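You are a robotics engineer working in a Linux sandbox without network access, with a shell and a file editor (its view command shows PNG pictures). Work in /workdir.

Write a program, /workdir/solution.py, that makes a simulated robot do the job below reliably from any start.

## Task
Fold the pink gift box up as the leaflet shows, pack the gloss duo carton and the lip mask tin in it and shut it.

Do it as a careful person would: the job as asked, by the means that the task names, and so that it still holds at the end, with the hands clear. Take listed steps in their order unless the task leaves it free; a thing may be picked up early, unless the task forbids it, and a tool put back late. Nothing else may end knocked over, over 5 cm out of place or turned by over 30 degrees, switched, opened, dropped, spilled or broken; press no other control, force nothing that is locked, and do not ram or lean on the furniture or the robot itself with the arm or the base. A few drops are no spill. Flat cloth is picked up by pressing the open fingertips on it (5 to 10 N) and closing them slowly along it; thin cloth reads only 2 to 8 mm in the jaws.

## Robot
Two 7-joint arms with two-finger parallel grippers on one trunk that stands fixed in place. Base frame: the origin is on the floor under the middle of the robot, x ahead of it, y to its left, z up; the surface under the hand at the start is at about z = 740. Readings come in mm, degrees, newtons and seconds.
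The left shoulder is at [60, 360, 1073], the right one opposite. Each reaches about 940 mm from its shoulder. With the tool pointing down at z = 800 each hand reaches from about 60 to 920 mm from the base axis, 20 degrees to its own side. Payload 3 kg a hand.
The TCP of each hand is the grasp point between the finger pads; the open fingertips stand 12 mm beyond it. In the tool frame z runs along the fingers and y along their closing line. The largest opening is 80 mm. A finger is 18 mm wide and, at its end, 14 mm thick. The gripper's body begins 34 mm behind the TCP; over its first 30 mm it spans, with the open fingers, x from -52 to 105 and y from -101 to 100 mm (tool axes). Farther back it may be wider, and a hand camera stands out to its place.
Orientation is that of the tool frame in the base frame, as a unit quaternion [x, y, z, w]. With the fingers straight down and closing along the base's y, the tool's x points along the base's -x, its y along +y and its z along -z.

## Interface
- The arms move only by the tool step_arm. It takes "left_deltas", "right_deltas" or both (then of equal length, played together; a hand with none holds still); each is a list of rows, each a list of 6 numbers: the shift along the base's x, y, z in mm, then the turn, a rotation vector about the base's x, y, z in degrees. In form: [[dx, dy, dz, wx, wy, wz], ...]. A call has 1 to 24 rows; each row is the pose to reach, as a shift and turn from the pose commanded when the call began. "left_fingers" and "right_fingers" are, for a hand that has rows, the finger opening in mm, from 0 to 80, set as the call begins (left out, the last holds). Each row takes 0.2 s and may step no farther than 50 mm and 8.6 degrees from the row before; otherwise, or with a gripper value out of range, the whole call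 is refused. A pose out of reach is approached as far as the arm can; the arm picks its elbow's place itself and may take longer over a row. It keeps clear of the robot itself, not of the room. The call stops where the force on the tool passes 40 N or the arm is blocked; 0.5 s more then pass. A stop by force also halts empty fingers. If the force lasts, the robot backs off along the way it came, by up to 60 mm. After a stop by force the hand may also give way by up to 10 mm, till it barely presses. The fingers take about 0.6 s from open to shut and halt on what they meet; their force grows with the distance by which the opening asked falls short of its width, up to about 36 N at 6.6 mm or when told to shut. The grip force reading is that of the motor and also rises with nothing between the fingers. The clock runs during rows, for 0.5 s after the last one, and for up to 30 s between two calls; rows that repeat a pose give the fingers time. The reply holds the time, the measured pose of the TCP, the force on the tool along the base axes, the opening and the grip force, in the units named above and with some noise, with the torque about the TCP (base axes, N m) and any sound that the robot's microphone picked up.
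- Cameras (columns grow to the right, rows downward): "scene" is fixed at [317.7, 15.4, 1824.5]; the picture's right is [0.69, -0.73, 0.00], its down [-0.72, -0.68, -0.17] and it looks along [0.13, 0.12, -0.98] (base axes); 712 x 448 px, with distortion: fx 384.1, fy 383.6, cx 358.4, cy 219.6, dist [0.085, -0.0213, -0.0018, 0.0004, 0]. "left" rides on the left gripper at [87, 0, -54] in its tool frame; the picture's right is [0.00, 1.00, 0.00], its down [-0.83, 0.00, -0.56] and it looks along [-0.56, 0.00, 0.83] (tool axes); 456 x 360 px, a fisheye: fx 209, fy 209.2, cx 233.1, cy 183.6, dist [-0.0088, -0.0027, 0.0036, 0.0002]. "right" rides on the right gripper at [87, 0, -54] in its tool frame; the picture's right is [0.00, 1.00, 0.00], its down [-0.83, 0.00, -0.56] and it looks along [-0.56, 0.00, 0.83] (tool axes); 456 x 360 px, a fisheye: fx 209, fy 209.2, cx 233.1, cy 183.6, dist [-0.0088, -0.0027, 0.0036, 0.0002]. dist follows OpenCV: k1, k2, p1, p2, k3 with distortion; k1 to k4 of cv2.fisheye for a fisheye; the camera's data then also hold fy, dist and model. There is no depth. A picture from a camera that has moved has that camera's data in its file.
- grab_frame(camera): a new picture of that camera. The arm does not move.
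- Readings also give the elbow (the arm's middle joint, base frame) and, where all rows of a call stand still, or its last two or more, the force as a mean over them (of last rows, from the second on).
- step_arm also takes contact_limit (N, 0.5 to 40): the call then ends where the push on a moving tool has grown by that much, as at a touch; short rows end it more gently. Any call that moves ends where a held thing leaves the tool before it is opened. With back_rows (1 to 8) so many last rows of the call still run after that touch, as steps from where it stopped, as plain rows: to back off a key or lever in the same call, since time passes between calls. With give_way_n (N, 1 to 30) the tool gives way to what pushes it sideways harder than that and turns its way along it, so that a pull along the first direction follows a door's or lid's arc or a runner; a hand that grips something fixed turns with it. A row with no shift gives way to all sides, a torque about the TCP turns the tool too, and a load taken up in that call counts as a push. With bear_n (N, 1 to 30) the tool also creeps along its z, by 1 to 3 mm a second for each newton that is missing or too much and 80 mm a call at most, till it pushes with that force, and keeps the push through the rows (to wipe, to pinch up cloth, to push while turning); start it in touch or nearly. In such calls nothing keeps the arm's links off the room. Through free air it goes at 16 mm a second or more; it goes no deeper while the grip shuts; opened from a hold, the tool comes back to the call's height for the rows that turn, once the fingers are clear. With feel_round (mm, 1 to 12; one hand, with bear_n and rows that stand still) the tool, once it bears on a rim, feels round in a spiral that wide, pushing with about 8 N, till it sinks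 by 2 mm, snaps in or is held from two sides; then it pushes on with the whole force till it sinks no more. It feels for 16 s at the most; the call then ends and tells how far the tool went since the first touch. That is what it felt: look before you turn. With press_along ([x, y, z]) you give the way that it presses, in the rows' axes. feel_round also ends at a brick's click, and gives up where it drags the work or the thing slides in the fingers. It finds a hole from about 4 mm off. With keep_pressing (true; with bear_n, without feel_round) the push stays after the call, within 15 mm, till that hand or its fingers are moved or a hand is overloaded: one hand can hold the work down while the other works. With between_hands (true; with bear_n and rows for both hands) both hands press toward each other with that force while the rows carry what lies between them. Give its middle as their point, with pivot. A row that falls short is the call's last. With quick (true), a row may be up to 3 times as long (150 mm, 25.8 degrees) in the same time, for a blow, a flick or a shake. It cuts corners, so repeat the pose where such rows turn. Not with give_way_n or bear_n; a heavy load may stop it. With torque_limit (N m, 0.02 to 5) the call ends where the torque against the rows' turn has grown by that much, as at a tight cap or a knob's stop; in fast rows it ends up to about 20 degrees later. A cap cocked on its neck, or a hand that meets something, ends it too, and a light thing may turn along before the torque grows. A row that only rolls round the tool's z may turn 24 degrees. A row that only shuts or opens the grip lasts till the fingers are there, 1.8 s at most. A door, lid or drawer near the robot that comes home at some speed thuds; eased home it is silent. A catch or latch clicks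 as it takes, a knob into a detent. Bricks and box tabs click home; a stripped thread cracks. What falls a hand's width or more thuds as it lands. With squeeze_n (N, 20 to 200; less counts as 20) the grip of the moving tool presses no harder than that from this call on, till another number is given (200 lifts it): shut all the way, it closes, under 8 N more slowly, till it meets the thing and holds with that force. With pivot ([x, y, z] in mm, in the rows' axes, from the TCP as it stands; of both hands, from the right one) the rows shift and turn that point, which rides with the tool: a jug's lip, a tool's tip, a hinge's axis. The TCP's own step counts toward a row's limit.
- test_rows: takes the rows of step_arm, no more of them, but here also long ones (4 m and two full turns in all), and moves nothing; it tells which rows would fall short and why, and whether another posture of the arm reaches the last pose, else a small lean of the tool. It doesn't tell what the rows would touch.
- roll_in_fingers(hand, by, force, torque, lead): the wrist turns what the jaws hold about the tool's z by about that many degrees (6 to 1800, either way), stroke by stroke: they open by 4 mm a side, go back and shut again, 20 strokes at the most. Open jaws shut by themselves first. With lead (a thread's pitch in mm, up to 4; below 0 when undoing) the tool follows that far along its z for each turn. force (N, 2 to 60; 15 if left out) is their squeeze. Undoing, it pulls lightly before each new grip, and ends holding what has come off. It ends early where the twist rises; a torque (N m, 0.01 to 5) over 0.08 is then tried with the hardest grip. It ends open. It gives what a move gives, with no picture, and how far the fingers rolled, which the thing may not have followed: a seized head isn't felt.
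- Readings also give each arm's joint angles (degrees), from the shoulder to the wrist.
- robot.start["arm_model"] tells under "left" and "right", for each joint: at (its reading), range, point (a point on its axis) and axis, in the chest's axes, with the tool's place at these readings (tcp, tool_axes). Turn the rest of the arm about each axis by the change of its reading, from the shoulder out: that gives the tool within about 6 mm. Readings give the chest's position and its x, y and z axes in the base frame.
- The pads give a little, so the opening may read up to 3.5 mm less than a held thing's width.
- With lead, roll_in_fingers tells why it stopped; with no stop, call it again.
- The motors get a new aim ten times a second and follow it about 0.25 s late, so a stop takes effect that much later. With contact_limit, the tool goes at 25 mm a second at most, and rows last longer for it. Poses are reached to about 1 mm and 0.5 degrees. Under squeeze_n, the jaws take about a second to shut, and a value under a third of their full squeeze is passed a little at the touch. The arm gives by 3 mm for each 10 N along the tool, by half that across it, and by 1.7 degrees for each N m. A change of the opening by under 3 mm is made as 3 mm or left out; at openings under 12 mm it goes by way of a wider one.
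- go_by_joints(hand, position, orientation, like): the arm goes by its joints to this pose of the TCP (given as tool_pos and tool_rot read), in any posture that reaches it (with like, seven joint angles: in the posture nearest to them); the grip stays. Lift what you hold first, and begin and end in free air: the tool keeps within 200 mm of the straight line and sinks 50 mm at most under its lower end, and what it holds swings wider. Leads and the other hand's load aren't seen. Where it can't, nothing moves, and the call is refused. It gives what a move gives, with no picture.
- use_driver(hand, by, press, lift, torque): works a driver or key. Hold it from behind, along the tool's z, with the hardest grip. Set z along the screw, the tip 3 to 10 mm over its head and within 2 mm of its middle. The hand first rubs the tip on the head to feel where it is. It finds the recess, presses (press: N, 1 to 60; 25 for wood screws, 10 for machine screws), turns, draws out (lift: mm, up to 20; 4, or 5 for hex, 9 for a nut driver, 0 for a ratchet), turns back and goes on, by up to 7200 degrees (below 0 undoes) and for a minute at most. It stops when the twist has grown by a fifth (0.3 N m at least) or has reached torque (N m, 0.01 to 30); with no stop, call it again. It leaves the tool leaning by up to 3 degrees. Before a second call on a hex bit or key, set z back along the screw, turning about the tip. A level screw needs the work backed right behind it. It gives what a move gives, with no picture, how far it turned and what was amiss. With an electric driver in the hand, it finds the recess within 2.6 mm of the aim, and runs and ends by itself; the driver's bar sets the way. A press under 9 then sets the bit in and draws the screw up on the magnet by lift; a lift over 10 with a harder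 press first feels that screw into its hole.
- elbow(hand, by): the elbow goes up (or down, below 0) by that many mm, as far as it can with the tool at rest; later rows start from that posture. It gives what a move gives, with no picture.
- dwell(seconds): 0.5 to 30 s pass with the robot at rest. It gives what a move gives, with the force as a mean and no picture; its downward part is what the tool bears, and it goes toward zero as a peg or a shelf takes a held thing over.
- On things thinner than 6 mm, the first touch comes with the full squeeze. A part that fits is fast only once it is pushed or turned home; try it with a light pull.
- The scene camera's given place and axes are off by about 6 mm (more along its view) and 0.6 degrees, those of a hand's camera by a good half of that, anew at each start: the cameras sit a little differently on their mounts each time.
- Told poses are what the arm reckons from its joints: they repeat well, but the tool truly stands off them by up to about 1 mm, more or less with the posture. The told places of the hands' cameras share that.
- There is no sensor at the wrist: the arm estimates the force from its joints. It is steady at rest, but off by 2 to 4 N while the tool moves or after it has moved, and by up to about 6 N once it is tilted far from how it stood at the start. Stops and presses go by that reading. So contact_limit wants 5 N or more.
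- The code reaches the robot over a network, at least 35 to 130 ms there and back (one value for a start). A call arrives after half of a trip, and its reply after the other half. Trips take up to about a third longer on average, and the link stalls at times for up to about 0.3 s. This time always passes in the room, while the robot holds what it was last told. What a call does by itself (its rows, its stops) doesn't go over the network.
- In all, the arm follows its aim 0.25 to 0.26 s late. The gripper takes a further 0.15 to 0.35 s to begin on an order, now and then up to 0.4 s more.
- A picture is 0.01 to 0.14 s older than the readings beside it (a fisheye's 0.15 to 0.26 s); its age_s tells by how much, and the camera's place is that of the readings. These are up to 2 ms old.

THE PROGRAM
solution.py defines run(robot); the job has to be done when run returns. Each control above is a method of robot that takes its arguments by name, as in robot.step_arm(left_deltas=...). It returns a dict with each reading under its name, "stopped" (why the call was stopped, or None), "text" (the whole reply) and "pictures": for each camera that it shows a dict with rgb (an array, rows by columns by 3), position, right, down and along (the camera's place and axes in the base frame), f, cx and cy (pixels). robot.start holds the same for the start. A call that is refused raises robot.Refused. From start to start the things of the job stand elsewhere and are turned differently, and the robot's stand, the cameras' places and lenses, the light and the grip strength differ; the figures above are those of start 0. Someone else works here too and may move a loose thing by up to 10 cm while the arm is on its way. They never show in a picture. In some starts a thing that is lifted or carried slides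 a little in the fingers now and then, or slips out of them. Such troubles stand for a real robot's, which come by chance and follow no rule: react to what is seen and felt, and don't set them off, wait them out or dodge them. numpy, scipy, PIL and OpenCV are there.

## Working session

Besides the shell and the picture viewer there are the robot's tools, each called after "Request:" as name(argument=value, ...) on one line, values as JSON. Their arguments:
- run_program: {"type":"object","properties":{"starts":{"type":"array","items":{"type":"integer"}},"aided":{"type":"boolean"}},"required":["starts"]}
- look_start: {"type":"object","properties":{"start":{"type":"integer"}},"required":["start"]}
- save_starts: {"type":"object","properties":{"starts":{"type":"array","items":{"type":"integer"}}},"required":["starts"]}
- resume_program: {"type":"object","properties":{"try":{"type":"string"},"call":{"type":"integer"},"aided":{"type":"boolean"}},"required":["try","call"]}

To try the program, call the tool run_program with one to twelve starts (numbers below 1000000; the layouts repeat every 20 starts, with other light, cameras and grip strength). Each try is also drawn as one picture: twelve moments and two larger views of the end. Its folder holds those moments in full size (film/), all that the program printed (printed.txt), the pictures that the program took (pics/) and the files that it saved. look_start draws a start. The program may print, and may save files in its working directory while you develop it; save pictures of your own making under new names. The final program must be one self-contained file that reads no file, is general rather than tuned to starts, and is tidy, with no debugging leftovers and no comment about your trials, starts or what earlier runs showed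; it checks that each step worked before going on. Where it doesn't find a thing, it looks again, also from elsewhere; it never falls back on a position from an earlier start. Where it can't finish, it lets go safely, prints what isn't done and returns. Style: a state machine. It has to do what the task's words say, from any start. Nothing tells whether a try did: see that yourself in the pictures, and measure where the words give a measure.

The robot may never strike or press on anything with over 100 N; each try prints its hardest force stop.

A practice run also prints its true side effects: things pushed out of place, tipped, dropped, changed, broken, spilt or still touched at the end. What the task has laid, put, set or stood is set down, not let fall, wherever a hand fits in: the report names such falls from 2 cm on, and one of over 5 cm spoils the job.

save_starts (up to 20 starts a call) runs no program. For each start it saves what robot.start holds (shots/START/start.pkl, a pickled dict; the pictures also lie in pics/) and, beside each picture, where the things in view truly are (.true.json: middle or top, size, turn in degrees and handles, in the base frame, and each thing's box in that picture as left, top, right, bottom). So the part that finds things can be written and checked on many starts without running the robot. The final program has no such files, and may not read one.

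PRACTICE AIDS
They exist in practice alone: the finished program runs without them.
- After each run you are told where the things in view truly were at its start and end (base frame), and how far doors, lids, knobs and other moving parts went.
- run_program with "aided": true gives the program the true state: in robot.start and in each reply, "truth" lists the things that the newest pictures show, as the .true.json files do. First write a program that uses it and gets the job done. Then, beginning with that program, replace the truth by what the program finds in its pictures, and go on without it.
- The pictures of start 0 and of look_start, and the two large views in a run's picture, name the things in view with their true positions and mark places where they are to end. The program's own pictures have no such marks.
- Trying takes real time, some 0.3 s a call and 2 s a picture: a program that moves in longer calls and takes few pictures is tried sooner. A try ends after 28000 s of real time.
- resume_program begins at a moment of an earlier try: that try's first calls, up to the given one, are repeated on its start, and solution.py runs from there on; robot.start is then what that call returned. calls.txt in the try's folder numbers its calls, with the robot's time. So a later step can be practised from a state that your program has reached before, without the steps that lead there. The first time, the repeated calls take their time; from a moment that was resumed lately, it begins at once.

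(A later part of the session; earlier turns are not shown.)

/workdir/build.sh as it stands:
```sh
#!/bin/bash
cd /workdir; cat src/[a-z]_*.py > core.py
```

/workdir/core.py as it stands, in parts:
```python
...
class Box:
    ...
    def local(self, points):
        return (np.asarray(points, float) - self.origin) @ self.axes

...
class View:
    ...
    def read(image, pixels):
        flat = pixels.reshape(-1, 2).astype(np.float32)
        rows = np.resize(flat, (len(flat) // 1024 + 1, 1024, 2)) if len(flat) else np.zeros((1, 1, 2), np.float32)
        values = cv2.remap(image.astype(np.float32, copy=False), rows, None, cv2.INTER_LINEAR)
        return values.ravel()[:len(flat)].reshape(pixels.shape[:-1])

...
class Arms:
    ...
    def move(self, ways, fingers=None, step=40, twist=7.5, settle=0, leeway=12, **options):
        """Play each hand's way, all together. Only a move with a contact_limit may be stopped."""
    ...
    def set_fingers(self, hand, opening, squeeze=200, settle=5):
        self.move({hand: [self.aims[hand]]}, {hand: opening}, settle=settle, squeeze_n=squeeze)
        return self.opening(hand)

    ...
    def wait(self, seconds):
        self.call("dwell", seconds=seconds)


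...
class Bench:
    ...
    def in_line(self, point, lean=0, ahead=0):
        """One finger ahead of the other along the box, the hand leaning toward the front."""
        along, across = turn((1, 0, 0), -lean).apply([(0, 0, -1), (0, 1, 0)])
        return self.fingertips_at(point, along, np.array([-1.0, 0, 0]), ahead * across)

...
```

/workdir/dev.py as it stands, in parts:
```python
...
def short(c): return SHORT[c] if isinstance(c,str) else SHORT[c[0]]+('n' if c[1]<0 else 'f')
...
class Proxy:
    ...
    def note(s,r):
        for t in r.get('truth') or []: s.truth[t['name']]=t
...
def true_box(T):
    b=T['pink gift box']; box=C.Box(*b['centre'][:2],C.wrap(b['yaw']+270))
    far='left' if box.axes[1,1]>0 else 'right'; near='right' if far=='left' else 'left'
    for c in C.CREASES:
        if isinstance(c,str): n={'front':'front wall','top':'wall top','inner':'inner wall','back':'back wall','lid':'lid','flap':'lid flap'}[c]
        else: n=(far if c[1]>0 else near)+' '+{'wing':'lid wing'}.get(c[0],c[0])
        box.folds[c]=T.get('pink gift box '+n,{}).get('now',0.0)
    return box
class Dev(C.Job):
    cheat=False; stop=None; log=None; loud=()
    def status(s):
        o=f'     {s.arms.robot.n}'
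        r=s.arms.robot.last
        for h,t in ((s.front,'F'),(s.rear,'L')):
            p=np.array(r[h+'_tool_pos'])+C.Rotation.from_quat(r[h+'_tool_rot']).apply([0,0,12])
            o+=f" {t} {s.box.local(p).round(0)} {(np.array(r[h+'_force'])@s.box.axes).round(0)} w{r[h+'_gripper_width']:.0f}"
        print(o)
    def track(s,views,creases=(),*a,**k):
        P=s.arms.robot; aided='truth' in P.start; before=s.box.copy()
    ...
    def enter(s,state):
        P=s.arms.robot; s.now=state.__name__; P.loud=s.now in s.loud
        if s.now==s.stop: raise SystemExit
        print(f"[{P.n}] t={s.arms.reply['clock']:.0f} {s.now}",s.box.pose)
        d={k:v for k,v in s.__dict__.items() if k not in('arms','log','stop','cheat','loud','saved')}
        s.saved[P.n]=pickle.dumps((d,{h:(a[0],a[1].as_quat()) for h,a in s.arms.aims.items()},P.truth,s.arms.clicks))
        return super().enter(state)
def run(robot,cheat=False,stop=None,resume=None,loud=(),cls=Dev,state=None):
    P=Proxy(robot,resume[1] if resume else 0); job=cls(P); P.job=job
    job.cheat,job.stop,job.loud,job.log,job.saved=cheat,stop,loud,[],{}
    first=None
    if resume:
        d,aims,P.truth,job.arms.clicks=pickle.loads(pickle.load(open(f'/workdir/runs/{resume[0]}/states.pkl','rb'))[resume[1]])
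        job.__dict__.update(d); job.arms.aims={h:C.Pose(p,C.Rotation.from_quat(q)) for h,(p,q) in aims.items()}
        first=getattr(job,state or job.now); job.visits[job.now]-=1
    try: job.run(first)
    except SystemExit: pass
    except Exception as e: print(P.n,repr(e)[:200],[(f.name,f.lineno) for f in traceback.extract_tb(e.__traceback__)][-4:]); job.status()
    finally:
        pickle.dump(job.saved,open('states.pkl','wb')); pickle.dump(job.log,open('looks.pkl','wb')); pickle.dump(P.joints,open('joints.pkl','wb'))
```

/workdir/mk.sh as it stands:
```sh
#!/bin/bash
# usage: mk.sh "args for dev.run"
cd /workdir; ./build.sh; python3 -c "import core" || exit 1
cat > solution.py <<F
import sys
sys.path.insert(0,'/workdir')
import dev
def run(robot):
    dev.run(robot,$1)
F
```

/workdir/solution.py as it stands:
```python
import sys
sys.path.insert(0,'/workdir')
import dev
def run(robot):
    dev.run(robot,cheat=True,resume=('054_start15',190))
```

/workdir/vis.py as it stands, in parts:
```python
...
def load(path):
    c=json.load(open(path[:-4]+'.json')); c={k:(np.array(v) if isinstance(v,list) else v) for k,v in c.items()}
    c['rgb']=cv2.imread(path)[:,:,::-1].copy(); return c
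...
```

Request:
resume_program(try="054_start15", call=190, aided=true)

```text
start 15: the program ran to its end; ended at 365 s after 28 calls; force stops 0; side effects: gift box inner is still touched; picture: runs/055_start15/film.png
truly, at the start (base frame, mm): pink gift box middle [426.0, 130.0, 741.0], turned -170.0 degrees; gloss duo carton middle [495.0, 460.0, 749.0], turned 48.0 degrees; pink gift box inside top [426.0, 129.0, 743.0], turned -170.0 degrees; lip mask tin middle [441.0, -269.0, 749.0], turned -71.0 degrees; pink gift box left lid wing middle [563.0, -55.0, 741.0], turned to 0.0 degrees (shut 90.0, open 0.0); pink gift box lid flap middle [476.0, -163.0, 741.0], turned to 0.0 degrees (shut 90.0, open 0.0); pink gift box lid middle [460.0, -70.0, 741.0], turned to 0.0 degrees (shut 90.0, open 0.0); pink gift box left back ear middle [555.0, 48.0, 741.0], turned to 0.0 degrees (shut 90.0, open 0.0); pink gift box left front ear middle [520.0, 255.0, 741.0], turned to -0.0 degrees (shut 90.0, open 0.0); pink gift box back wall middle [443.0, 28.0, 741.0], turned to -0.0 degrees (shut 90.0, open 0.0); gift box leaflet middle [746.0, 128.0, 873.0], turned -81.0 degrees; pink gift box inner wall middle [399.0, 284.0, 741.0], turned to 0.0 degrees (shut 90.0, open 0.0); pink gift box wall top middle [403.0, 259.0, 741.0], turned to -0.0 degrees (shut 90.0, open 0.0); pink gift box right lid wing middle [358.0, -90.0, 741.0], turned to 0.0 degrees (shut 90.0, open 0.0); pink gift box front wall middle [408.0, 233.0, 741.0], turned to -0.0 degrees (shut 90.0, open 0.0); pink gift box left side middle [538.0, 150.0, 741.0], turned to 0.0 degrees (shut 90.0, open 0.0)
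truly, at the end (base frame, mm): pink gift box middle [441.0, -1.0, 742.0], turned -176.0 degrees; gloss duo carton middle [495.0, 460.0, 749.0], turned 48.0 degrees; pink gift box inside top [441.0, -3.0, 744.0], turned -176.0 degrees; lip mask tin middle [443.0, -346.0, 749.0], turned -71.0 degrees; pink gift box inner wall middle [433.0, 127.0, 779.0], turned to 21.3 degrees (shut 90.0, open 0.0); pink gift box wall top middle [433.0, 126.0, 754.0], turned to 56.9 degrees (shut 90.0, open 0.0); pink gift box front wall middle [434.0, 103.0, 746.0], turned to 12.6 degrees (shut 90.0, open 0.0); pink gift box right front ear middle [369.0, 78.0, 767.0], turned to 80.1 degrees (shut 90.0, open 0.0); pink gift box left front ear middle [501.0, 85.0, 767.0], turned to 82.5 degrees (shut 90.0, open 0.0); pink gift box right side middle [347.0, -7.0, 765.0], turned to 83.6 degrees (shut 90.0, open 0.0); pink gift box left side middle [535.0, 5.0, 765.0], turned to 83.6 degrees (shut 90.0, open 0.0); pink gift box lid middle [454.0, -204.0, 742.0], turned to -0.1 degrees (shut 90.0, open 0.0); pink gift box left lid wing middle [558.0, -200.0, 742.0], turned to 0.2 degrees (shut 90.0, open 0.0); pink gift box lid flap middle [460.0, -298.0, 742.0], turned to 0.1 degrees (shut 90.0, open 0.0); pink gift box left back ear middle [515.0, -76.0, 768.0], turned to 85.1 degrees (shut 90.0, open 0.0); pink gift box back wall middle [448.0, -105.0, 743.0], turned to -0.9 degrees (shut 90.0, open 0.0)
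truly, parts that move: pink gift box left lid wing turns from 90 (shut) to 0 (open) degrees: 0 at the start, 0 to 0.3 on the way, 0.2 at the end; pink gift box lid flap turns from 90 (shut) to 0 (open) degrees: 0 at the start, 0 to 0.1 on the way, 0.1 at the end; pink gift box lid turns from 90 (shut) to 0 (open) degrees: 0 at the start, -0.1 to 0.7 on the way, -0.1 at the end; pink gift box left back ear turns from 90 (shut) to 0 (open) degrees: 0 at the start, -20 to 148.3 on the way, 85.1 at the end; pink gift box left front ear turns from 90 (shut) to 0 (open) degrees: -0 at the start, -19.6 to 147.5 on the way, 82.5 at the end; pink gift box back wall turns from 90 (shut) to 0 (open) degrees: -0 at the start, -0.9 to 0.4 on the way, -0.9 at the end; pink gift box inner wall turns from 90 (shut) to 0 (open) degrees: 0 at the start, -2.9 to 66.6 on the way, 21.3 at the end; pink gift box wall top turns from 90 (shut) to 0 (open) degrees: -0 at the start, -0 to 135.3 on the way, 56.9 at the end
[190] t=316 lock_front [439.2  36.7  93.8]
   # 205 ['stopped in row 3 (left hand): the held thing left the tool; the commanded pose is now the measured one']
   # 206 ['stopped in row 3 (left hand): the held thing left the tool; the commanded pose is now the measured one']
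w 23.9 0
  214 q=0.99 err[0.3 1.  0.4] [437.  48.  93.] F=51 T=76 I=34 sn=84 fen=86 sf=84 fef=85
clicks 0
[214] t=356 shift_tray [437.3  49.   93.4]
218 Trouble('the front wall is not between the fingers') [('enter', 74), ('enter', 1112), ('shift_tray', 972), ('grip_tray', 715)]
     218 F [ 0. 78. 28.] [-2. -3. -0.] w3 L [  32. -268.  151.] [-1.  0.  2.] w80
```

```bash
cd /workdir; cut -c1-230 runs/030_start0/printed.txt | head -16; head -3 runs/031_start0/calls.txt; cut -c1-250 runs/031_start0/printed.txt; python3 - <<'E'
s=open('/workdir/dev.py').read()
s=s.replace("        print(o)\n","""        if s.watch:
            P=s.arms.robot; P.grab_frame(camera=s.front); tb=true_box(P.truth); o+=' '+' '.join(f'{short(c)}={tb.folds[c]:.0f}' for c in s.watch)+f" {s.box.local(tb.origin)[:2].round(0)} t{P.truth['pink gift box']['tilt']}"
        print(o)
""").replace("cheat=False; stop=None","watch=(); cheat=False; stop=None").replace("cls=Dev,state=None):","cls=Dev,state=None,watch=()):").replace("    first=None\n","    first=None; job.watch=watch\n").replace("'loud','saved')","'loud','saved','watch')")
open('/workdir/dev.py','w').write(s)
E
./mk.sh "cheat=True,resume=('054_start15',190),loud=('lock_front',),stop='shift_tray',watch=('front','top','inner')"
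```

```text
3 v82 bwall=-0 fwall=91 iwall=4 lfear=104 lside=82 rfear=103 rside=83 wtop=67 | F [ 0.  61.6 47.6] [0.8 5.2 2.2] L [   0.2 -115.7    8.8] [-0.6 -3.5 24.9] [554.0, 76.0, 741.0] -178.0 0
4 w42 bwall=0 fwall=91 iwall=4 lfear=104 lside=84 rfear=103 rside=84 wtop=69 | F [ 0.1 64.6 46.1] [0.9 2.2 1.4] L [   0.2 -115.7    8.8] [-0.7 -3.8 25. ] [554.0, 76.0, 742.0] -178.0 0
5 z34 l25 bwall=-0 fwall=91 iwall=11 lfear=105 lside=85 rfear=104 rside=85 wtop=72 | F [ 0.2 63.3 44.2] [-0.9  3.   5.8] L [   0.3 -115.7    8.8] [-0.2 -3.2 24.7] [554.0, 76.0, 741.0] -178.0 0
6 z34 l17 bwall=-0 fwall=91 iwall=8 lfear=103 lside=89 rfear=103 rside=89 wtop=83 | F [-0.  62.  40.6] [0.6 3.  4.4] L [   0.3 -115.7    8.8] [-0.4 -3.4 24.9] [554.0, 76.0, 741.0] -178.0 0
7 z34 l10 bwall=-0 fwall=91 iwall=10 lfear=102 lside=90 rfear=102 rside=90 wtop=88 | F [-0.  61.4 38.5] [-0.6  2.9  5.3] L [   0.3 -115.7    8.8] [-0.1 -3.2 24.5] [554.0, 76.0, 741.0] -178.0 0
8 z34 l3 bwall=-0 fwall=91 iwall=12 lfear=101 lside=92 rfear=101 rside=92 wtop=92 | F [-0.1 60.9 37.1] [-0.8  3.7  6.5] L [   0.3 -115.7    8.8] [-0.2 -3.2 24.5] [554.0, 76.0, 741.0] -178.0 0
9 z30 l0 bwall=-0 fwall=91 iwall=18 lfear=100 lside=92 rfear=100 rside=92 wtop=91 | F [ 0.2 60.9 34.9] [-3.1  6.6 13. ] L [   0.3 -115.7    8.8] [ 0.1 -3.1 24.3] [554.0, 76.0, 741.0] -178.0 0
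10 z25 l0 bwall=-0 fwall=91 iwall=28 lfear=99 lside=92 rfear=99 rside=92 wtop=88 | F [ 1.  61.2 30.2] [ 0.5  5.  12.5] L [   0.3 -115.7    8.8] [-0.  -3.3 24.6] [554.0, 76.0, 741.0] -178.0 0
11 z20 l0 bwall=-0 fwall=91 iwall=26 lfear=94 lside=92 rfear=94 rside=92 wtop=99 | F [ 0.6 61.2 22. ] [-1.3  4.7  6.4] L [   0.3 -115.7    8.8] [-0.8 -4.  25.5] [554.0, 76.0, 741.0] -178.0 0
13 w34 35.2 bwall=-0 fwall=91 iwall=34 lfear=93 lside=92 rfear=93 rside=92 wtop=99 | F [ 0.6 64.9 20.9] [1.1 3.2 4.9] L [   0.3 -115.7    8.8] [-0.2 -3.9 24.6] [554.0, 76.0, 741.0] -178.0 0
  # 14 ['stopped in row 3 (left hand): the held thing left the tool; the commanded pose is now the measured one']
STOP stopped in row 3 (left hand): the held thing left the tool; the commanded pose is now the measured one
14 w28 26.6 bwall=0 fwall=91 iwall=46 lfear=92 lside=92 rfear=92 rside=92 wtop=99 | F [ 0.2 69.1 20.6] [0.2 0.4 1. ] L [   0.4 -116.4    9.2] [ 1.2 -0.8  1.5] [554.0, 76.0, 742.0] -178.0 0
  # 15 ['stopped in row 3 (left hand): the held thing left the tool; the commanded pose is now the measured one']
STOP stopped in row 3 (left hand): the held thing left the tool; the commanded pose is now the measured one
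15 w22 21.6 bwall=-0 fwall=90 iwall=55 lfear=91 lside=92 rfear=91 rside=92 wtop=99 | F [ 0.3 72.  20.8] [ 0.2 -0.1  1.3] L [   0.1 -116.     9.3] [3.3 1.2 0.3] [554.0, 76.0, 741.0] -178.0 0
1 3.3 s step_arm
2 4.7 s step_arm
3 6.5 s step_arm
3 shift w=42.9 g=2.0 bwall=-0 fwall=91 iwall=36 lfear=93 lside=92 rfear=93 rside=92 wtop=99 | F [-0.9 68.  18.8] [ 1.5 -4.8  2. ] L [   0.3 -115.7    8.8] [-1.7 -4.2 26.2] [554.0, 76.0, 741.0] -178.0 0
4 w26 w=26.6 g=2.6 bwall=-0 fwall=90 iwall=48 lfear=91 lside=92 rfear=91 rside=92 wtop=99 | F [-1.3 69.5 18.7] [-1.4 -2.2  4.5] L [   0.3 -115.7    8.8] [-0.1 -3.2 24.6] [554.0, 76.0, 741.0] -178.0 0
5 z15 w=26.8 g=2.7 bwall=-0 fwall=91 iwall=51 lfear=90 lside=92 rfear=90 rside=92 wtop=99 | F [-0.6 69.4 15. ] [0.9 0.7 7.5] L [   0.3 -115.7    8.8] [-0.2 -3.4 24.7] [554.0, 76.0, 741.0] -178.0 0
6 z10 w=26.6 g=2.8 bwall=-0 fwall=90 iwall=55 lfear=90 lside=92 rfear=90 rside=92 wtop=99 | F [-0.6 69.6  9.7] [0.8 0.1 5.9] L [   0.3 -115.6    8.8] [-0.1 -3.3 24.6] [554.0, 76.0, 741.0] -178.0 0
7 z6 w=27.3 g=4.7 bwall=-0 fwall=90 iwall=56 lfear=90 lside=92 rfear=90 rside=92 wtop=99 | F [-0.1 69.3  7.2] [-1.2  1.  10.5] L [   0.3 -115.6    8.8] [ 0.1 -3.2 24.4] [554.0, 76.0, 741.0] -178.0 0
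8 shift w=27.5 g=4.8 bwall=-0 fwall=90 iwall=57 lfear=90 lside=92 rfear=90 rside=92 wtop=98 | F [-0.4 70.3  7. ] [  1.  -11.3   7.7] L [   0.2 -115.5    8.6] [-0.1 -2.2 23.6] [554.0, 77.0, 741.0] -178.0 0
9 shut w=9.0 g=35.4 bwall=-0 fwall=90 iwall=109 lfear=90 lside=88 rfear=90 rside=88 wtop=71 | F [-0.  78.4  8.1] [-2.   7.8 14.1] L [   0.4 -115.8    8.6] [ 0.2 -2.3 23.7] [554.0, 76.0, 741.0] -178.0 0
10 dwell w=9.0 g=36.1 bwall=-0 fwall=90 iwall=108 lfear=90 lside=88 rfear=90 rside=88 wtop=72 | F [ 0.1 78.4  8.1] [-2.7  8.  12.5] L [   0.4 -115.9    8.6] [ 0.  -2.5 24. ] [554.0, 76.0, 741.0] -178.0 0
  # 12 ['heard: click, click']
13 end w=40.0 g=0.1 bwall=-0 fwall=89 iwall=98 lfear=90 lside=89 rfear=90 rside=89 wtop=81 | F [-0.4 75.2 83.8] [ 0.7  0.4 -0.2] L [   0.4 -115.8    8.6] [-0.6 -2.4 24.6] [554.0, 76.0, 741.0] -178.0 0
```

Request:
resume_program(try="054_start15", call=190, aided=true)

```text
start 15: the program ran to its end; ended at 358 s after 41 calls; force stops 0; side effects: none; picture: runs/056_start15/film.png
truly, at the start (base frame, mm): pink gift box middle [426.0, 130.0, 741.0], turned -170.0 degrees; gloss duo carton middle [495.0, 460.0, 749.0], turned 48.0 degrees; pink gift box inside top [426.0, 129.0, 743.0], turned -170.0 degrees; lip mask tin middle [441.0, -269.0, 749.0], turned -71.0 degrees; pink gift box left lid wing middle [563.0, -55.0, 741.0], turned to 0.0 degrees (shut 90.0, open 0.0); pink gift box lid flap middle [476.0, -163.0, 741.0], turned to 0.0 degrees (shut 90.0, open 0.0); pink gift box lid middle [460.0, -70.0, 741.0], turned to 0.0 degrees (shut 90.0, open 0.0); pink gift box left back ear middle [555.0, 48.0, 741.0], turned to 0.0 degrees (shut 90.0, open 0.0); pink gift box left front ear middle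 [520.0, 255.0, 741.0], turned to -0.0 degrees (shut 90.0, open 0.0); pink gift box back wall middle [443.0, 28.0, 741.0], turned to -0.0 degrees (shut 90.0, open 0.0); gift box leaflet middle [746.0, 128.0, 873.0], turned -81.0 degrees; pink gift box inner wall middle [399.0, 284.0, 741.0], turned to 0.0 degrees (shut 90.0, open 0.0); pink gift box wall top middle [403.0, 259.0, 741.0], turned to -0.0 degrees (shut 90.0, open 0.0); pink gift box right lid wing middle [358.0, -90.0, 741.0], turned to 0.0 degrees (shut 90.0, open 0.0); pink gift box front wall middle [408.0, 233.0, 741.0], turned to -0.0 degrees (shut 90.0, open 0.0); pink gift box left side middle [538.0, 150.0, 741.0], turned to 0.0 degrees (shut 90.0, open 0.0)
truly, at the end (base frame, mm): pink gift box middle [438.0, 46.0, 741.0], turned -176.0 degrees; gloss duo carton middle [495.0, 460.0, 749.0], turned 48.0 degrees; pink gift box inside top [438.0, 45.0, 743.0], turned -176.0 degrees; lip mask tin middle [443.0, -346.0, 749.0], turned -71.0 degrees; pink gift box wall top middle [431.0, 154.0, 779.0], turned to 76.3 degrees (shut 90.0, open 0.0); pink gift box inner wall middle [433.0, 131.0, 789.0], turned to 33.6 degrees (shut 90.0, open 0.0); pink gift box lid flap middle [456.0, -251.0, 742.0], turned to 0.1 degrees (shut 90.0, open 0.0); pink gift box front wall middle [432.0, 142.0, 759.0], turned to 51.3 degrees (shut 90.0, open 0.0); pink gift box left front ear middle [498.0, 131.0, 767.0], turned to 85.2 degrees (shut 90.0, open 0.0); pink gift box lid middle [450.0, -157.0, 742.0], turned to -0.1 degrees (shut 90.0, open 0.0); pink gift box left lid wing middle [555.0, -153.0, 742.0], turned to 0.2 degrees (shut 90.0, open 0.0); pink gift box right front ear middle [367.0, 123.0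, 767.0], turned to 85.4 degrees (shut 90.0, open 0.0); pink gift box right lid wing middle [347.0, -166.0, 742.0], turned to 0.3 degrees (shut 90.0, open 0.0); pink gift box back wall middle [444.0, -58.0, 742.0], turned to 0.1 degrees (shut 90.0, open 0.0); pink gift box left side middle [531.0, 52.0, 764.0], turned to 84.2 degrees (shut 90.0, open 0.0); pink gift box left back ear middle [511.0, -30.0, 766.0], turned to 85.2 degrees (shut 90.0, open 0.0)
truly, parts that move: pink gift box left lid wing turns from 90 (shut) to 0 (open) degrees: 0 at the start, 0 to 0.2 on the way, 0.2 at the end; pink gift box lid flap turns from 90 (shut) to 0 (open) degrees: 0 at the start, 0 to 0.1 on the way, 0.1 at the end; pink gift box lid turns from 90 (shut) to 0 (open) degrees: 0 at the start, -0.1 to 0.5 on the way, -0.1 at the end; pink gift box left back ear turns from 90 (shut) to 0 (open) degrees: 0 at the start, 0 to 85.5 on the way, 85.2 at the end; pink gift box left front ear turns from 90 (shut) to 0 (open) degrees: -0 at the start, -0 to 100.4 on the way, 85.2 at the end; pink gift box back wall turns from 90 (shut) to 0 (open) degrees: -0 at the start, -0.1 to 0.4 on the way, 0.1 at the end; pink gift box inner wall turns from 90 (shut) to 0 (open) degrees: 0 at the start, 0 to 64.1 on the way, 33.6 at the end; pink gift box wall top turns from 90 (shut) to 0 (open) degrees: -0 at the start, -0 to 98.6 on the way, 76.3 at the end
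[190] t=316 lock_front [439.2  36.7  93.8]
     191 F [ 31. 185. 152.] [ 1.  0. -2.] w80 L [   0. -115.   83.] [ 1. -0.  1.] w60 F=44 T=65 I=3 [-0. -2.] t0
     194 F [ 30. 187. 152.] [ 1.  2. -1.] w80 L [   0. -116.   14.] [3. 3. 3.] w60 F=44 T=65 I=3 [ 0. -0.] t0
     196 F [ 30. 187. 152.] [ 0.  1. -1.] w80 L [   0. -116.    9.] [ 1.  2. 11.] w60 F=44 T=65 I=3 [ 0. -0.] t0
     198 F [ 30. 187. 152.] [ 0.  1. -1.] w80 L [   0. -116.    9.] [-1.  2. 22.] w60 F=44 T=65 I=3 [ 0. -0.] t0
     200 F [ 30. 187. 152.] [ 0.  1. -1.] w80 L [   0. -116.    9.] [-1.  2. 25.] w60 F=44 T=65 I=3 [ 0. -0.] t0
     203 F [  0. 150.  47.] [-2.  1. -1.] w50 L [   0. -116.    9.] [-1.  2. 26.] w60 F=44 T=65 I=3 [-0. -1.] t0
     205 F [-1. 63. 48.] [-2.  7.  0.] w51 L [   0. -116.    9.] [-1.  2. 25.] w60 F=87 T=71 I=4 [-0. -1.] t0
     207 F [-0. 67. 47.] [-1.  3.  0.] w42 L [   0. -116.    9.] [-1.  2. 25.] w60 F=87 T=74 I=5 [-0. -1.] t1
     209 F [ 0. 62. 22.] [-1. -1.  4.] w42 L [   0. -116.    9.] [-0.  2. 25.] w60 F=90 T=98 I=29 [-0. -1.] t0
     211 F [-1. 70. 21.] [-1. -7. -0.] w43 L [   0. -116.    9.] [-1.  2. 26.] w60 F=90 T=99 I=37 [-0. -1.] t0
     213 F [-1. 70. 21.] [-2. -7.  0.] w27 L [   0. -116.    9.] [-0.  2. 25.] w60 F=89 T=98 I=47 [-0. -1.] t0
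   # 215 ['stopped in row 4 (left hand): the held thing left the tool; the commanded pose is now the measured one']
     215 F [-0. 70. 18.] [-1. -1.  1.] w27 L [   0. -117.    9.] [3. 2. 4.] w60 F=89 T=98 I=51 [-0.  0.] t0
   # 217 ['stopped in row 3 (left hand): the held thing left the tool; the commanded pose is now the measured one']
     217 F [ 0. 70. 12.] [-0. -0. -0.] w27 L [   0. -117.    9.] [3. 3. 2.] w60 F=89 T=98 I=55 [-0.  0.] t0
     219 F [ 1. 71.  8.] [ 0. -1.  2.] w27 L [   0. -117.    9.] [3. 2. 2.] w60 F=89 T=98 I=58 [-0.  1.] t0
     221 F [ 0. 77.  7.] [-2. -1.  1.] w27 L [   0. -117.    9.] [3. 3. 2.] w60 F=89 T=98 I=59 [-1.  7.] t0
     223 F [ 0. 77.  7.] [-1.  1.  2.] w24 L [   0. -117.    9.] [3. 3. 2.] w60 F=89 T=95 I=64 [-1.  6.] t0
w 24.5 0
     225 F [ 0. 77.  6.] [-0. -1. -0.] w41 L [   0. -117.    9.] [3. 3. 2.] w60 F=88 T=94 I=42 [-1. 12.] t0
     227 F [ 31. 185. 152.] [-0.  1. -2.] w80 L [  31. -254.  152.] [1. 3. 2.] w80 F=51 T=76 I=34 [-1. 10.] t0
  231 q=0.88 err[-0.2  1.6 -0.4] [438.  46.  94.] F=51 T=76 I=34 sn=90 fen=85 sf=84 fef=85
clicks 0
```

```bash
cd /workdir; ls runs/056_start15/pics/*.png | tail -14; cat mont.py; tail -22 runs/056_start15/calls.txt | head -16
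```

```text
runs/056_start15/pics/246_left.png
runs/056_start15/pics/248_left.png
runs/056_start15/pics/250_left.png
runs/056_start15/pics/252_left.png
runs/056_start15/pics/254_left.png
runs/056_start15/pics/256_left.png
runs/056_start15/pics/258_left.png
runs/056_start15/pics/260_left.png
runs/056_start15/pics/262_left.png
runs/056_start15/pics/265_left.png
runs/056_start15/pics/267_left.png
runs/056_start15/pics/268_left.png
runs/056_start15/pics/269_right.png
runs/056_start15/pics/270_scene.png
import sys,cv2,numpy as np
def mont(files,out,cols=3,scale=1.0,rot=False):
    ims=[]
    for f in files:
        im=cv2.imread(f)
        if rot: im=im[::-1,::-1]
        im=cv2.resize(im,None,fx=scale,fy=scale,interpolation=cv2.INTER_CUBIC if scale>1 else cv2.INTER_AREA)
        cv2.putText(im,f.split('/')[-1][:-4],(5,18),0,0.55,(0,255,255),1)
        ims.append(im)
    h=max(i.shape[0] for i in ims); w=max(i.shape[1] for i in ims)
    ims=[cv2.copyMakeBorder(i,0,h-i.shape[0],0,w-i.shape[1],cv2.BORDER_CONSTANT) for i in ims]
    while len(ims)%cols: ims.append(np.zeros_like(ims[0]))
    cv2.imwrite(out,np.vstack([np.hstack(ims[j:j+cols]) for j in range(0,len(ims),cols)]))
if __name__=='__main__':
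    out,cols,scale,rot=sys.argv[1:5]
    mont(sys.argv[5:],out,int(cols),float(scale),rot=='1')
210 337.9 s grab_frame
211 339.4 s step_arm
212 339.5 s grab_frame
213 341.7 s step_arm
214 341.8 s grab_frame
215 343.4 s step_arm
216 343.5 s grab_frame
217 345.0 s step_arm
218 345.1 s grab_frame
219 346.5 s step_arm
220 346.6 s grab_frame
221 347.7 s step_arm
222 347.8 s grab_frame
223 350.6 s step_arm
224 350.7 s grab_frame
225 352.9 s step_arm
```

```bash
cd /workdir; P=runs/056_start15/pics; ls runs/031_start0/pics/; python3 mont.py tmp/m.png 3 1.4 1 $P/250_left.png $P/262_left.png $P/265_left.png $(ls runs/031_start0/pics/*_left.png | tail -3)
```

```text
146_left.json
146_left.png
147_scene.json
147_scene.png
148_left.json
148_left.png
158_left.json
158_left.png
161_left.json
161_left.png
162_right.json
162_right.png
```

View /workdir/tmp/m.png

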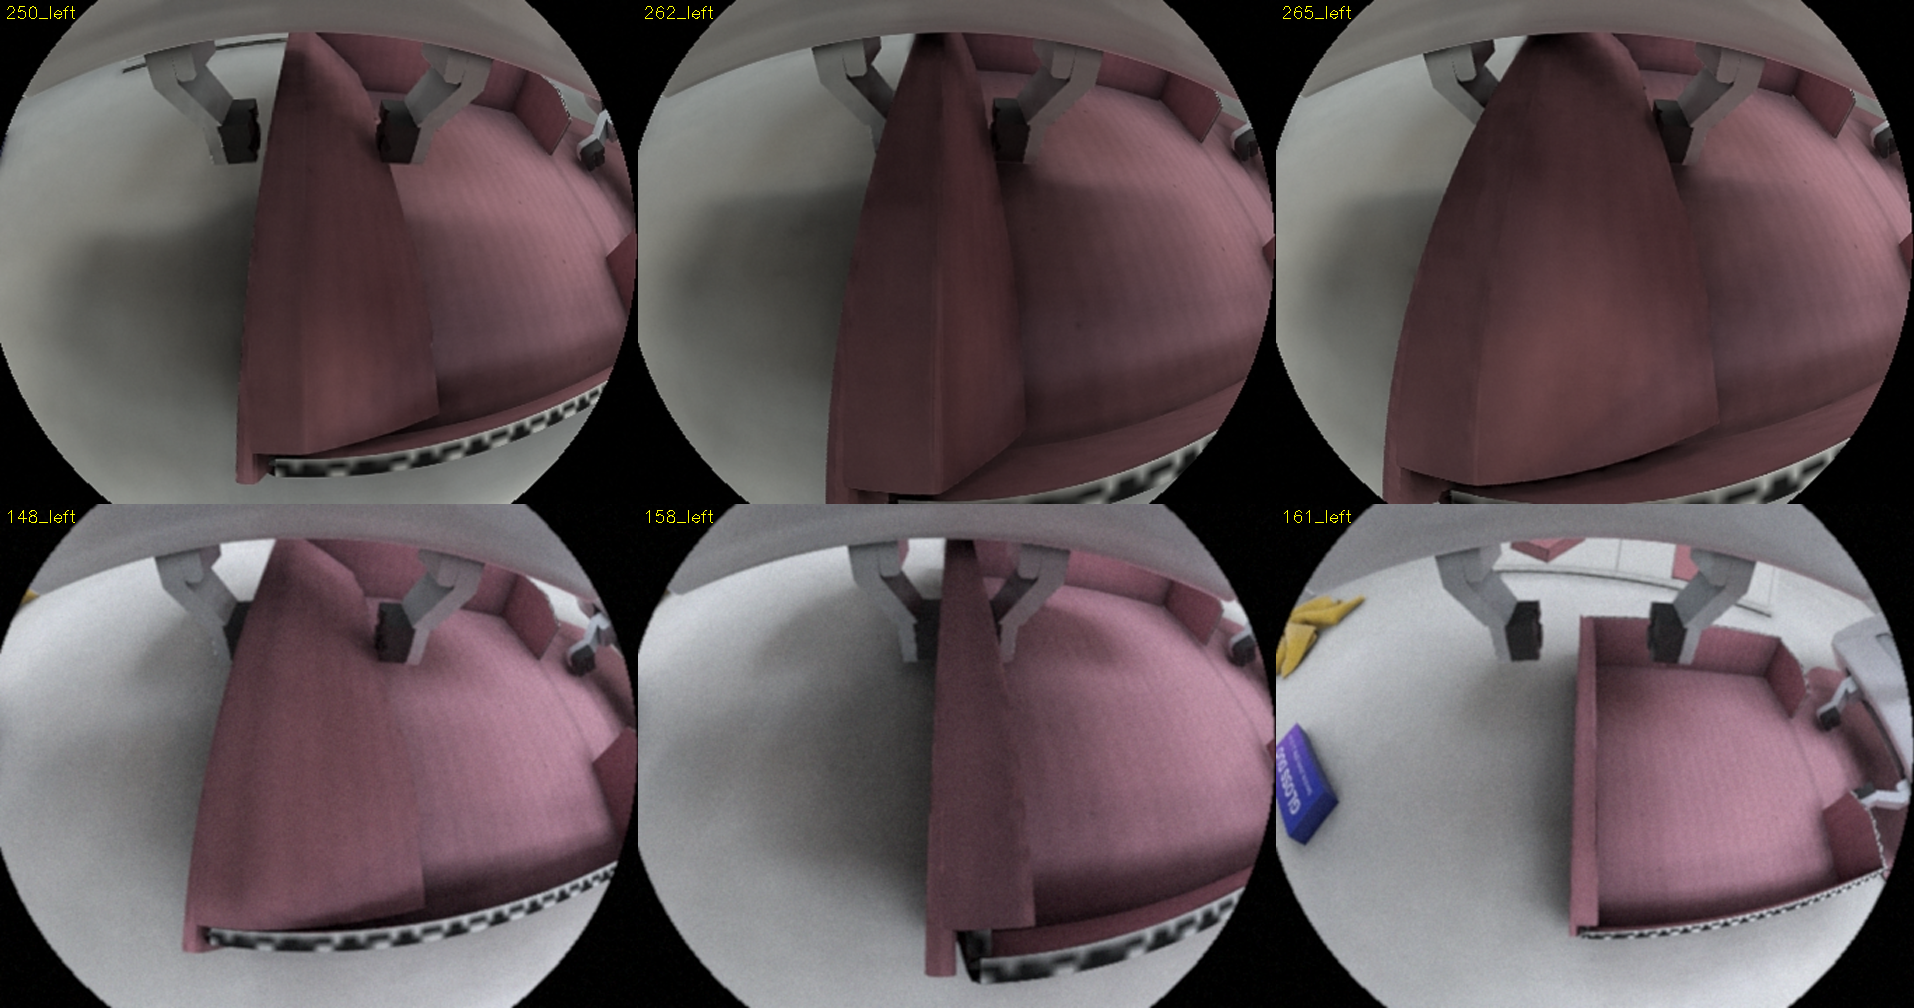

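```bash
cd /workdir; cat > exp.py <<'E'
import sys,pickle,numpy as np
sys.path.insert(0,'/workdir')
import dev, core as C
def setup(robot,src,at,watch=()):
    """a job at an arbitrary call of an earlier try, with the knowledge saved at state entry `at`"""
    P=dev.Proxy(robot); job=dev.Dev(P); P.job=job
    d,aims,P.truth,job.arms.clicks=pickle.loads(pickle.load(open(f'/workdir/runs/{src}/states.pkl','rb'))[at])
    job.__dict__.update(d); job.log=[]; job.saved={}; job.watch=watch; job.cheat=True; P.note(robot.start)
    P.grab_frame(camera=job.front); tb=dev.true_box(P.truth); job.box=tb; P.loud=True
    return job,job.arms
E
sed -i "s/w{r\[h+'_gripper_width'\]:.0f}\"/w{r[h+'_gripper_width']:.0f} g{r[h+'_grasp_force']:.0f}\"/" dev.py
cat > solution.py <<'E'
import sys
sys.path.insert(0,'/workdir')
from exp import *
def run(robot):
    J,A=setup(robot,'056_start15',190,('front','top','inner')); F=J.front
    A.move({F:[A.aims[F]]},{F:0},settle=8)
    A.wait(2)
    A.move({F:[J.in_line((0,77,10))]},step=2,settle=1)
    A.move({F:[J.in_line((0,77,14))]},step=2,settle=1)
    A.move({F:[J.in_line((0,77,8))]},step=2,settle=1)
    A.move({F:[J.in_line((0,77,4))]},step=2,settle=1)
    A.set_fingers(F,40)
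E
```

```text
(no output)
```

Request:
resume_program(try="056_start15", call=222, aided=true)

```text
start 15: the program ran to its end; ended at 363 s after 15 calls; force stops 0; side effects: gift box lid is still touched; picture: runs/057_start15/film.png
truly, at the start (base frame, mm): pink gift box middle [426.0, 130.0, 741.0], turned -170.0 degrees; gloss duo carton middle [495.0, 460.0, 749.0], turned 48.0 degrees; pink gift box inside top [426.0, 129.0, 743.0], turned -170.0 degrees; lip mask tin middle [441.0, -269.0, 749.0], turned -71.0 degrees; pink gift box left lid wing middle [563.0, -55.0, 741.0], turned to 0.0 degrees (shut 90.0, open 0.0); pink gift box lid flap middle [476.0, -163.0, 741.0], turned to 0.0 degrees (shut 90.0, open 0.0); pink gift box lid middle [460.0, -70.0, 741.0], turned to 0.0 degrees (shut 90.0, open 0.0); pink gift box left back ear middle [555.0, 48.0, 741.0], turned to 0.0 degrees (shut 90.0, open 0.0); pink gift box left front ear middle [520.0, 255.0, 741.0], turned to -0.0 degrees (shut 90.0, open 0.0); pink gift box back wall middle [443.0, 28.0, 741.0], turned to -0.0 degrees (shut 90.0, open 0.0); gift box leaflet middle [746.0, 128.0, 873.0], turned -81.0 degrees; pink gift box inner wall middle [399.0, 284.0, 741.0], turned to 0.0 degrees (shut 90.0, open 0.0); pink gift box wall top middle [403.0, 259.0, 741.0], turned to -0.0 degrees (shut 90.0, open 0.0); pink gift box right lid wing middle [358.0, -90.0, 741.0], turned to 0.0 degrees (shut 90.0, open 0.0); pink gift box front wall middle [408.0, 233.0, 741.0], turned to -0.0 degrees (shut 90.0, open 0.0); pink gift box left side middle [538.0, 150.0, 741.0], turned to 0.0 degrees (shut 90.0, open 0.0)
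truly, at the end (base frame, mm): pink gift box middle [437.0, 44.0, 742.0], turned -176.0 degrees; gloss duo carton middle [495.0, 460.0, 749.0], turned 48.0 degrees; pink gift box inside top [437.0, 42.0, 743.0], turned -176.0 degrees; lip mask tin middle [443.0, -346.0, 749.0], turned -71.0 degrees; pink gift box front wall middle [432.0, 126.0, 764.0], turned to 88.9 degrees (shut 90.0, open 0.0); pink gift box inner wall middle [432.0, 116.0, 767.0], turned to 97.2 degrees (shut 90.0, open 0.0); pink gift box wall top middle [432.0, 123.0, 788.0], turned to 73.9 degrees (shut 90.0, open 0.0); pink gift box back wall middle [443.0, -60.0, 742.0], turned to -0.0 degrees (shut 90.0, open 0.0); pink gift box left front ear middle [495.0, 126.0, 765.0], turned to 89.5 degrees (shut 90.0, open 0.0); pink gift box right front ear middle [368.0, 118.0, 765.0], turned to 89.5 degrees (shut 90.0, open 0.0); pink gift box lid middle [450.0, -159.0, 741.0], turned to 0.0 degrees (shut 90.0, open 0.0); pink gift box left back ear middle [509.0, -32.0, 765.0], turned to 85.2 degrees (shut 90.0, open 0.0); pink gift box right back ear middle [375.0, -38.0, 765.0], turned to 90.5 degrees (shut 90.0, open 0.0); pink gift box left side middle [529.0, 50.0, 764.0], turned to 88.2 degrees (shut 90.0, open 0.0); pink gift box right side middle [345.0, 38.0, 764.0], turned to 88.2 degrees (shut 90.0, open 0.0); pink gift box left lid wing middle [554.0, -156.0, 742.0], turned to 0.2 degrees (shut 90.0, open 0.0)
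truly, parts that move: pink gift box left lid wing turns from 90 (shut) to 0 (open) degrees: 0 at the start, 0 to 0.2 on the way, 0.2 at the end; pink gift box lid flap turns from 90 (shut) to 0 (open) degrees: 0 at the start, 0 to 0.1 on the way, 0.1 at the end; pink gift box lid turns from 90 (shut) to 0 (open) degrees: 0 at the start, 0 to 0.5 on the way, 0 at the end; pink gift box left back ear turns from 90 (shut) to 0 (open) degrees: 0 at the start, 0 to 85.5 on the way, 85.2 at the end; pink gift box left front ear turns from 90 (shut) to 0 (open) degrees: -0 at the start, -0 to 100.4 on the way, 89.5 at the end; pink gift box back wall turns from 90 (shut) to 0 (open) degrees: -0 at the start, -0.1 to 2.2 on the way, -0 at the end; pink gift box inner wall turns from 90 (shut) to 0 (open) degrees: 0 at the start, 0 to 97.3 on the way, 97.2 at the end; pink gift box wall top turns from 90 (shut) to 0 (open) degrees: -0 at the start, -0 to 98.6 on the way, 73.9 at the end
     2 F [ 1. 70.  7.] [-2. -1.  2.] w25 g20 L [   0. -124.    9.] [3. 3. 2.] w60 g0 F=89 T=96 I=63 [-0. -2.] t0
     4 F [ 1. 70.  7.] [-2. -1.  2.] w24 g20 L [   0. -124.    9.] [3. 2. 2.] w60 g0 F=89 T=94 I=65 [-0. -2.] t0
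     6 F [ 0. 77. 10.] [-1. -0.  1.] w20 g19 L [   0. -124.    9.] [3. 2. 2.] w60 g0 F=88 T=83 I=82 [-2.  4.] t1
     8 F [ 0. 77. 13.] [-1. -1. -3.] w18 g16 L [   0. -124.    9.] [3. 2. 2.] w60 g0 F=89 T=80 I=87 [-2.  3.] t2
     10 F [ 1. 77.  9.] [-1.  1.  2.] w18 g16 L [   0. -124.    9.] [3. 2. 2.] w60 g0 F=89 T=80 I=88 [-1.  2.] t1
     12 F [ 0. 77.  7.] [-2.  0. 10.] w18 g16 L [   0. -124.    9.] [3. 2. 2.] w60 g0 F=89 T=79 I=88 [-1.  2.] t0
     14 F [ 0. 76.  8.] [-2. -1. -2.] w40 g0 L [   0. -124.    9.] [2. 2. 2.] w60 g0 F=89 T=74 I=97 [-1.  1.] t0
```

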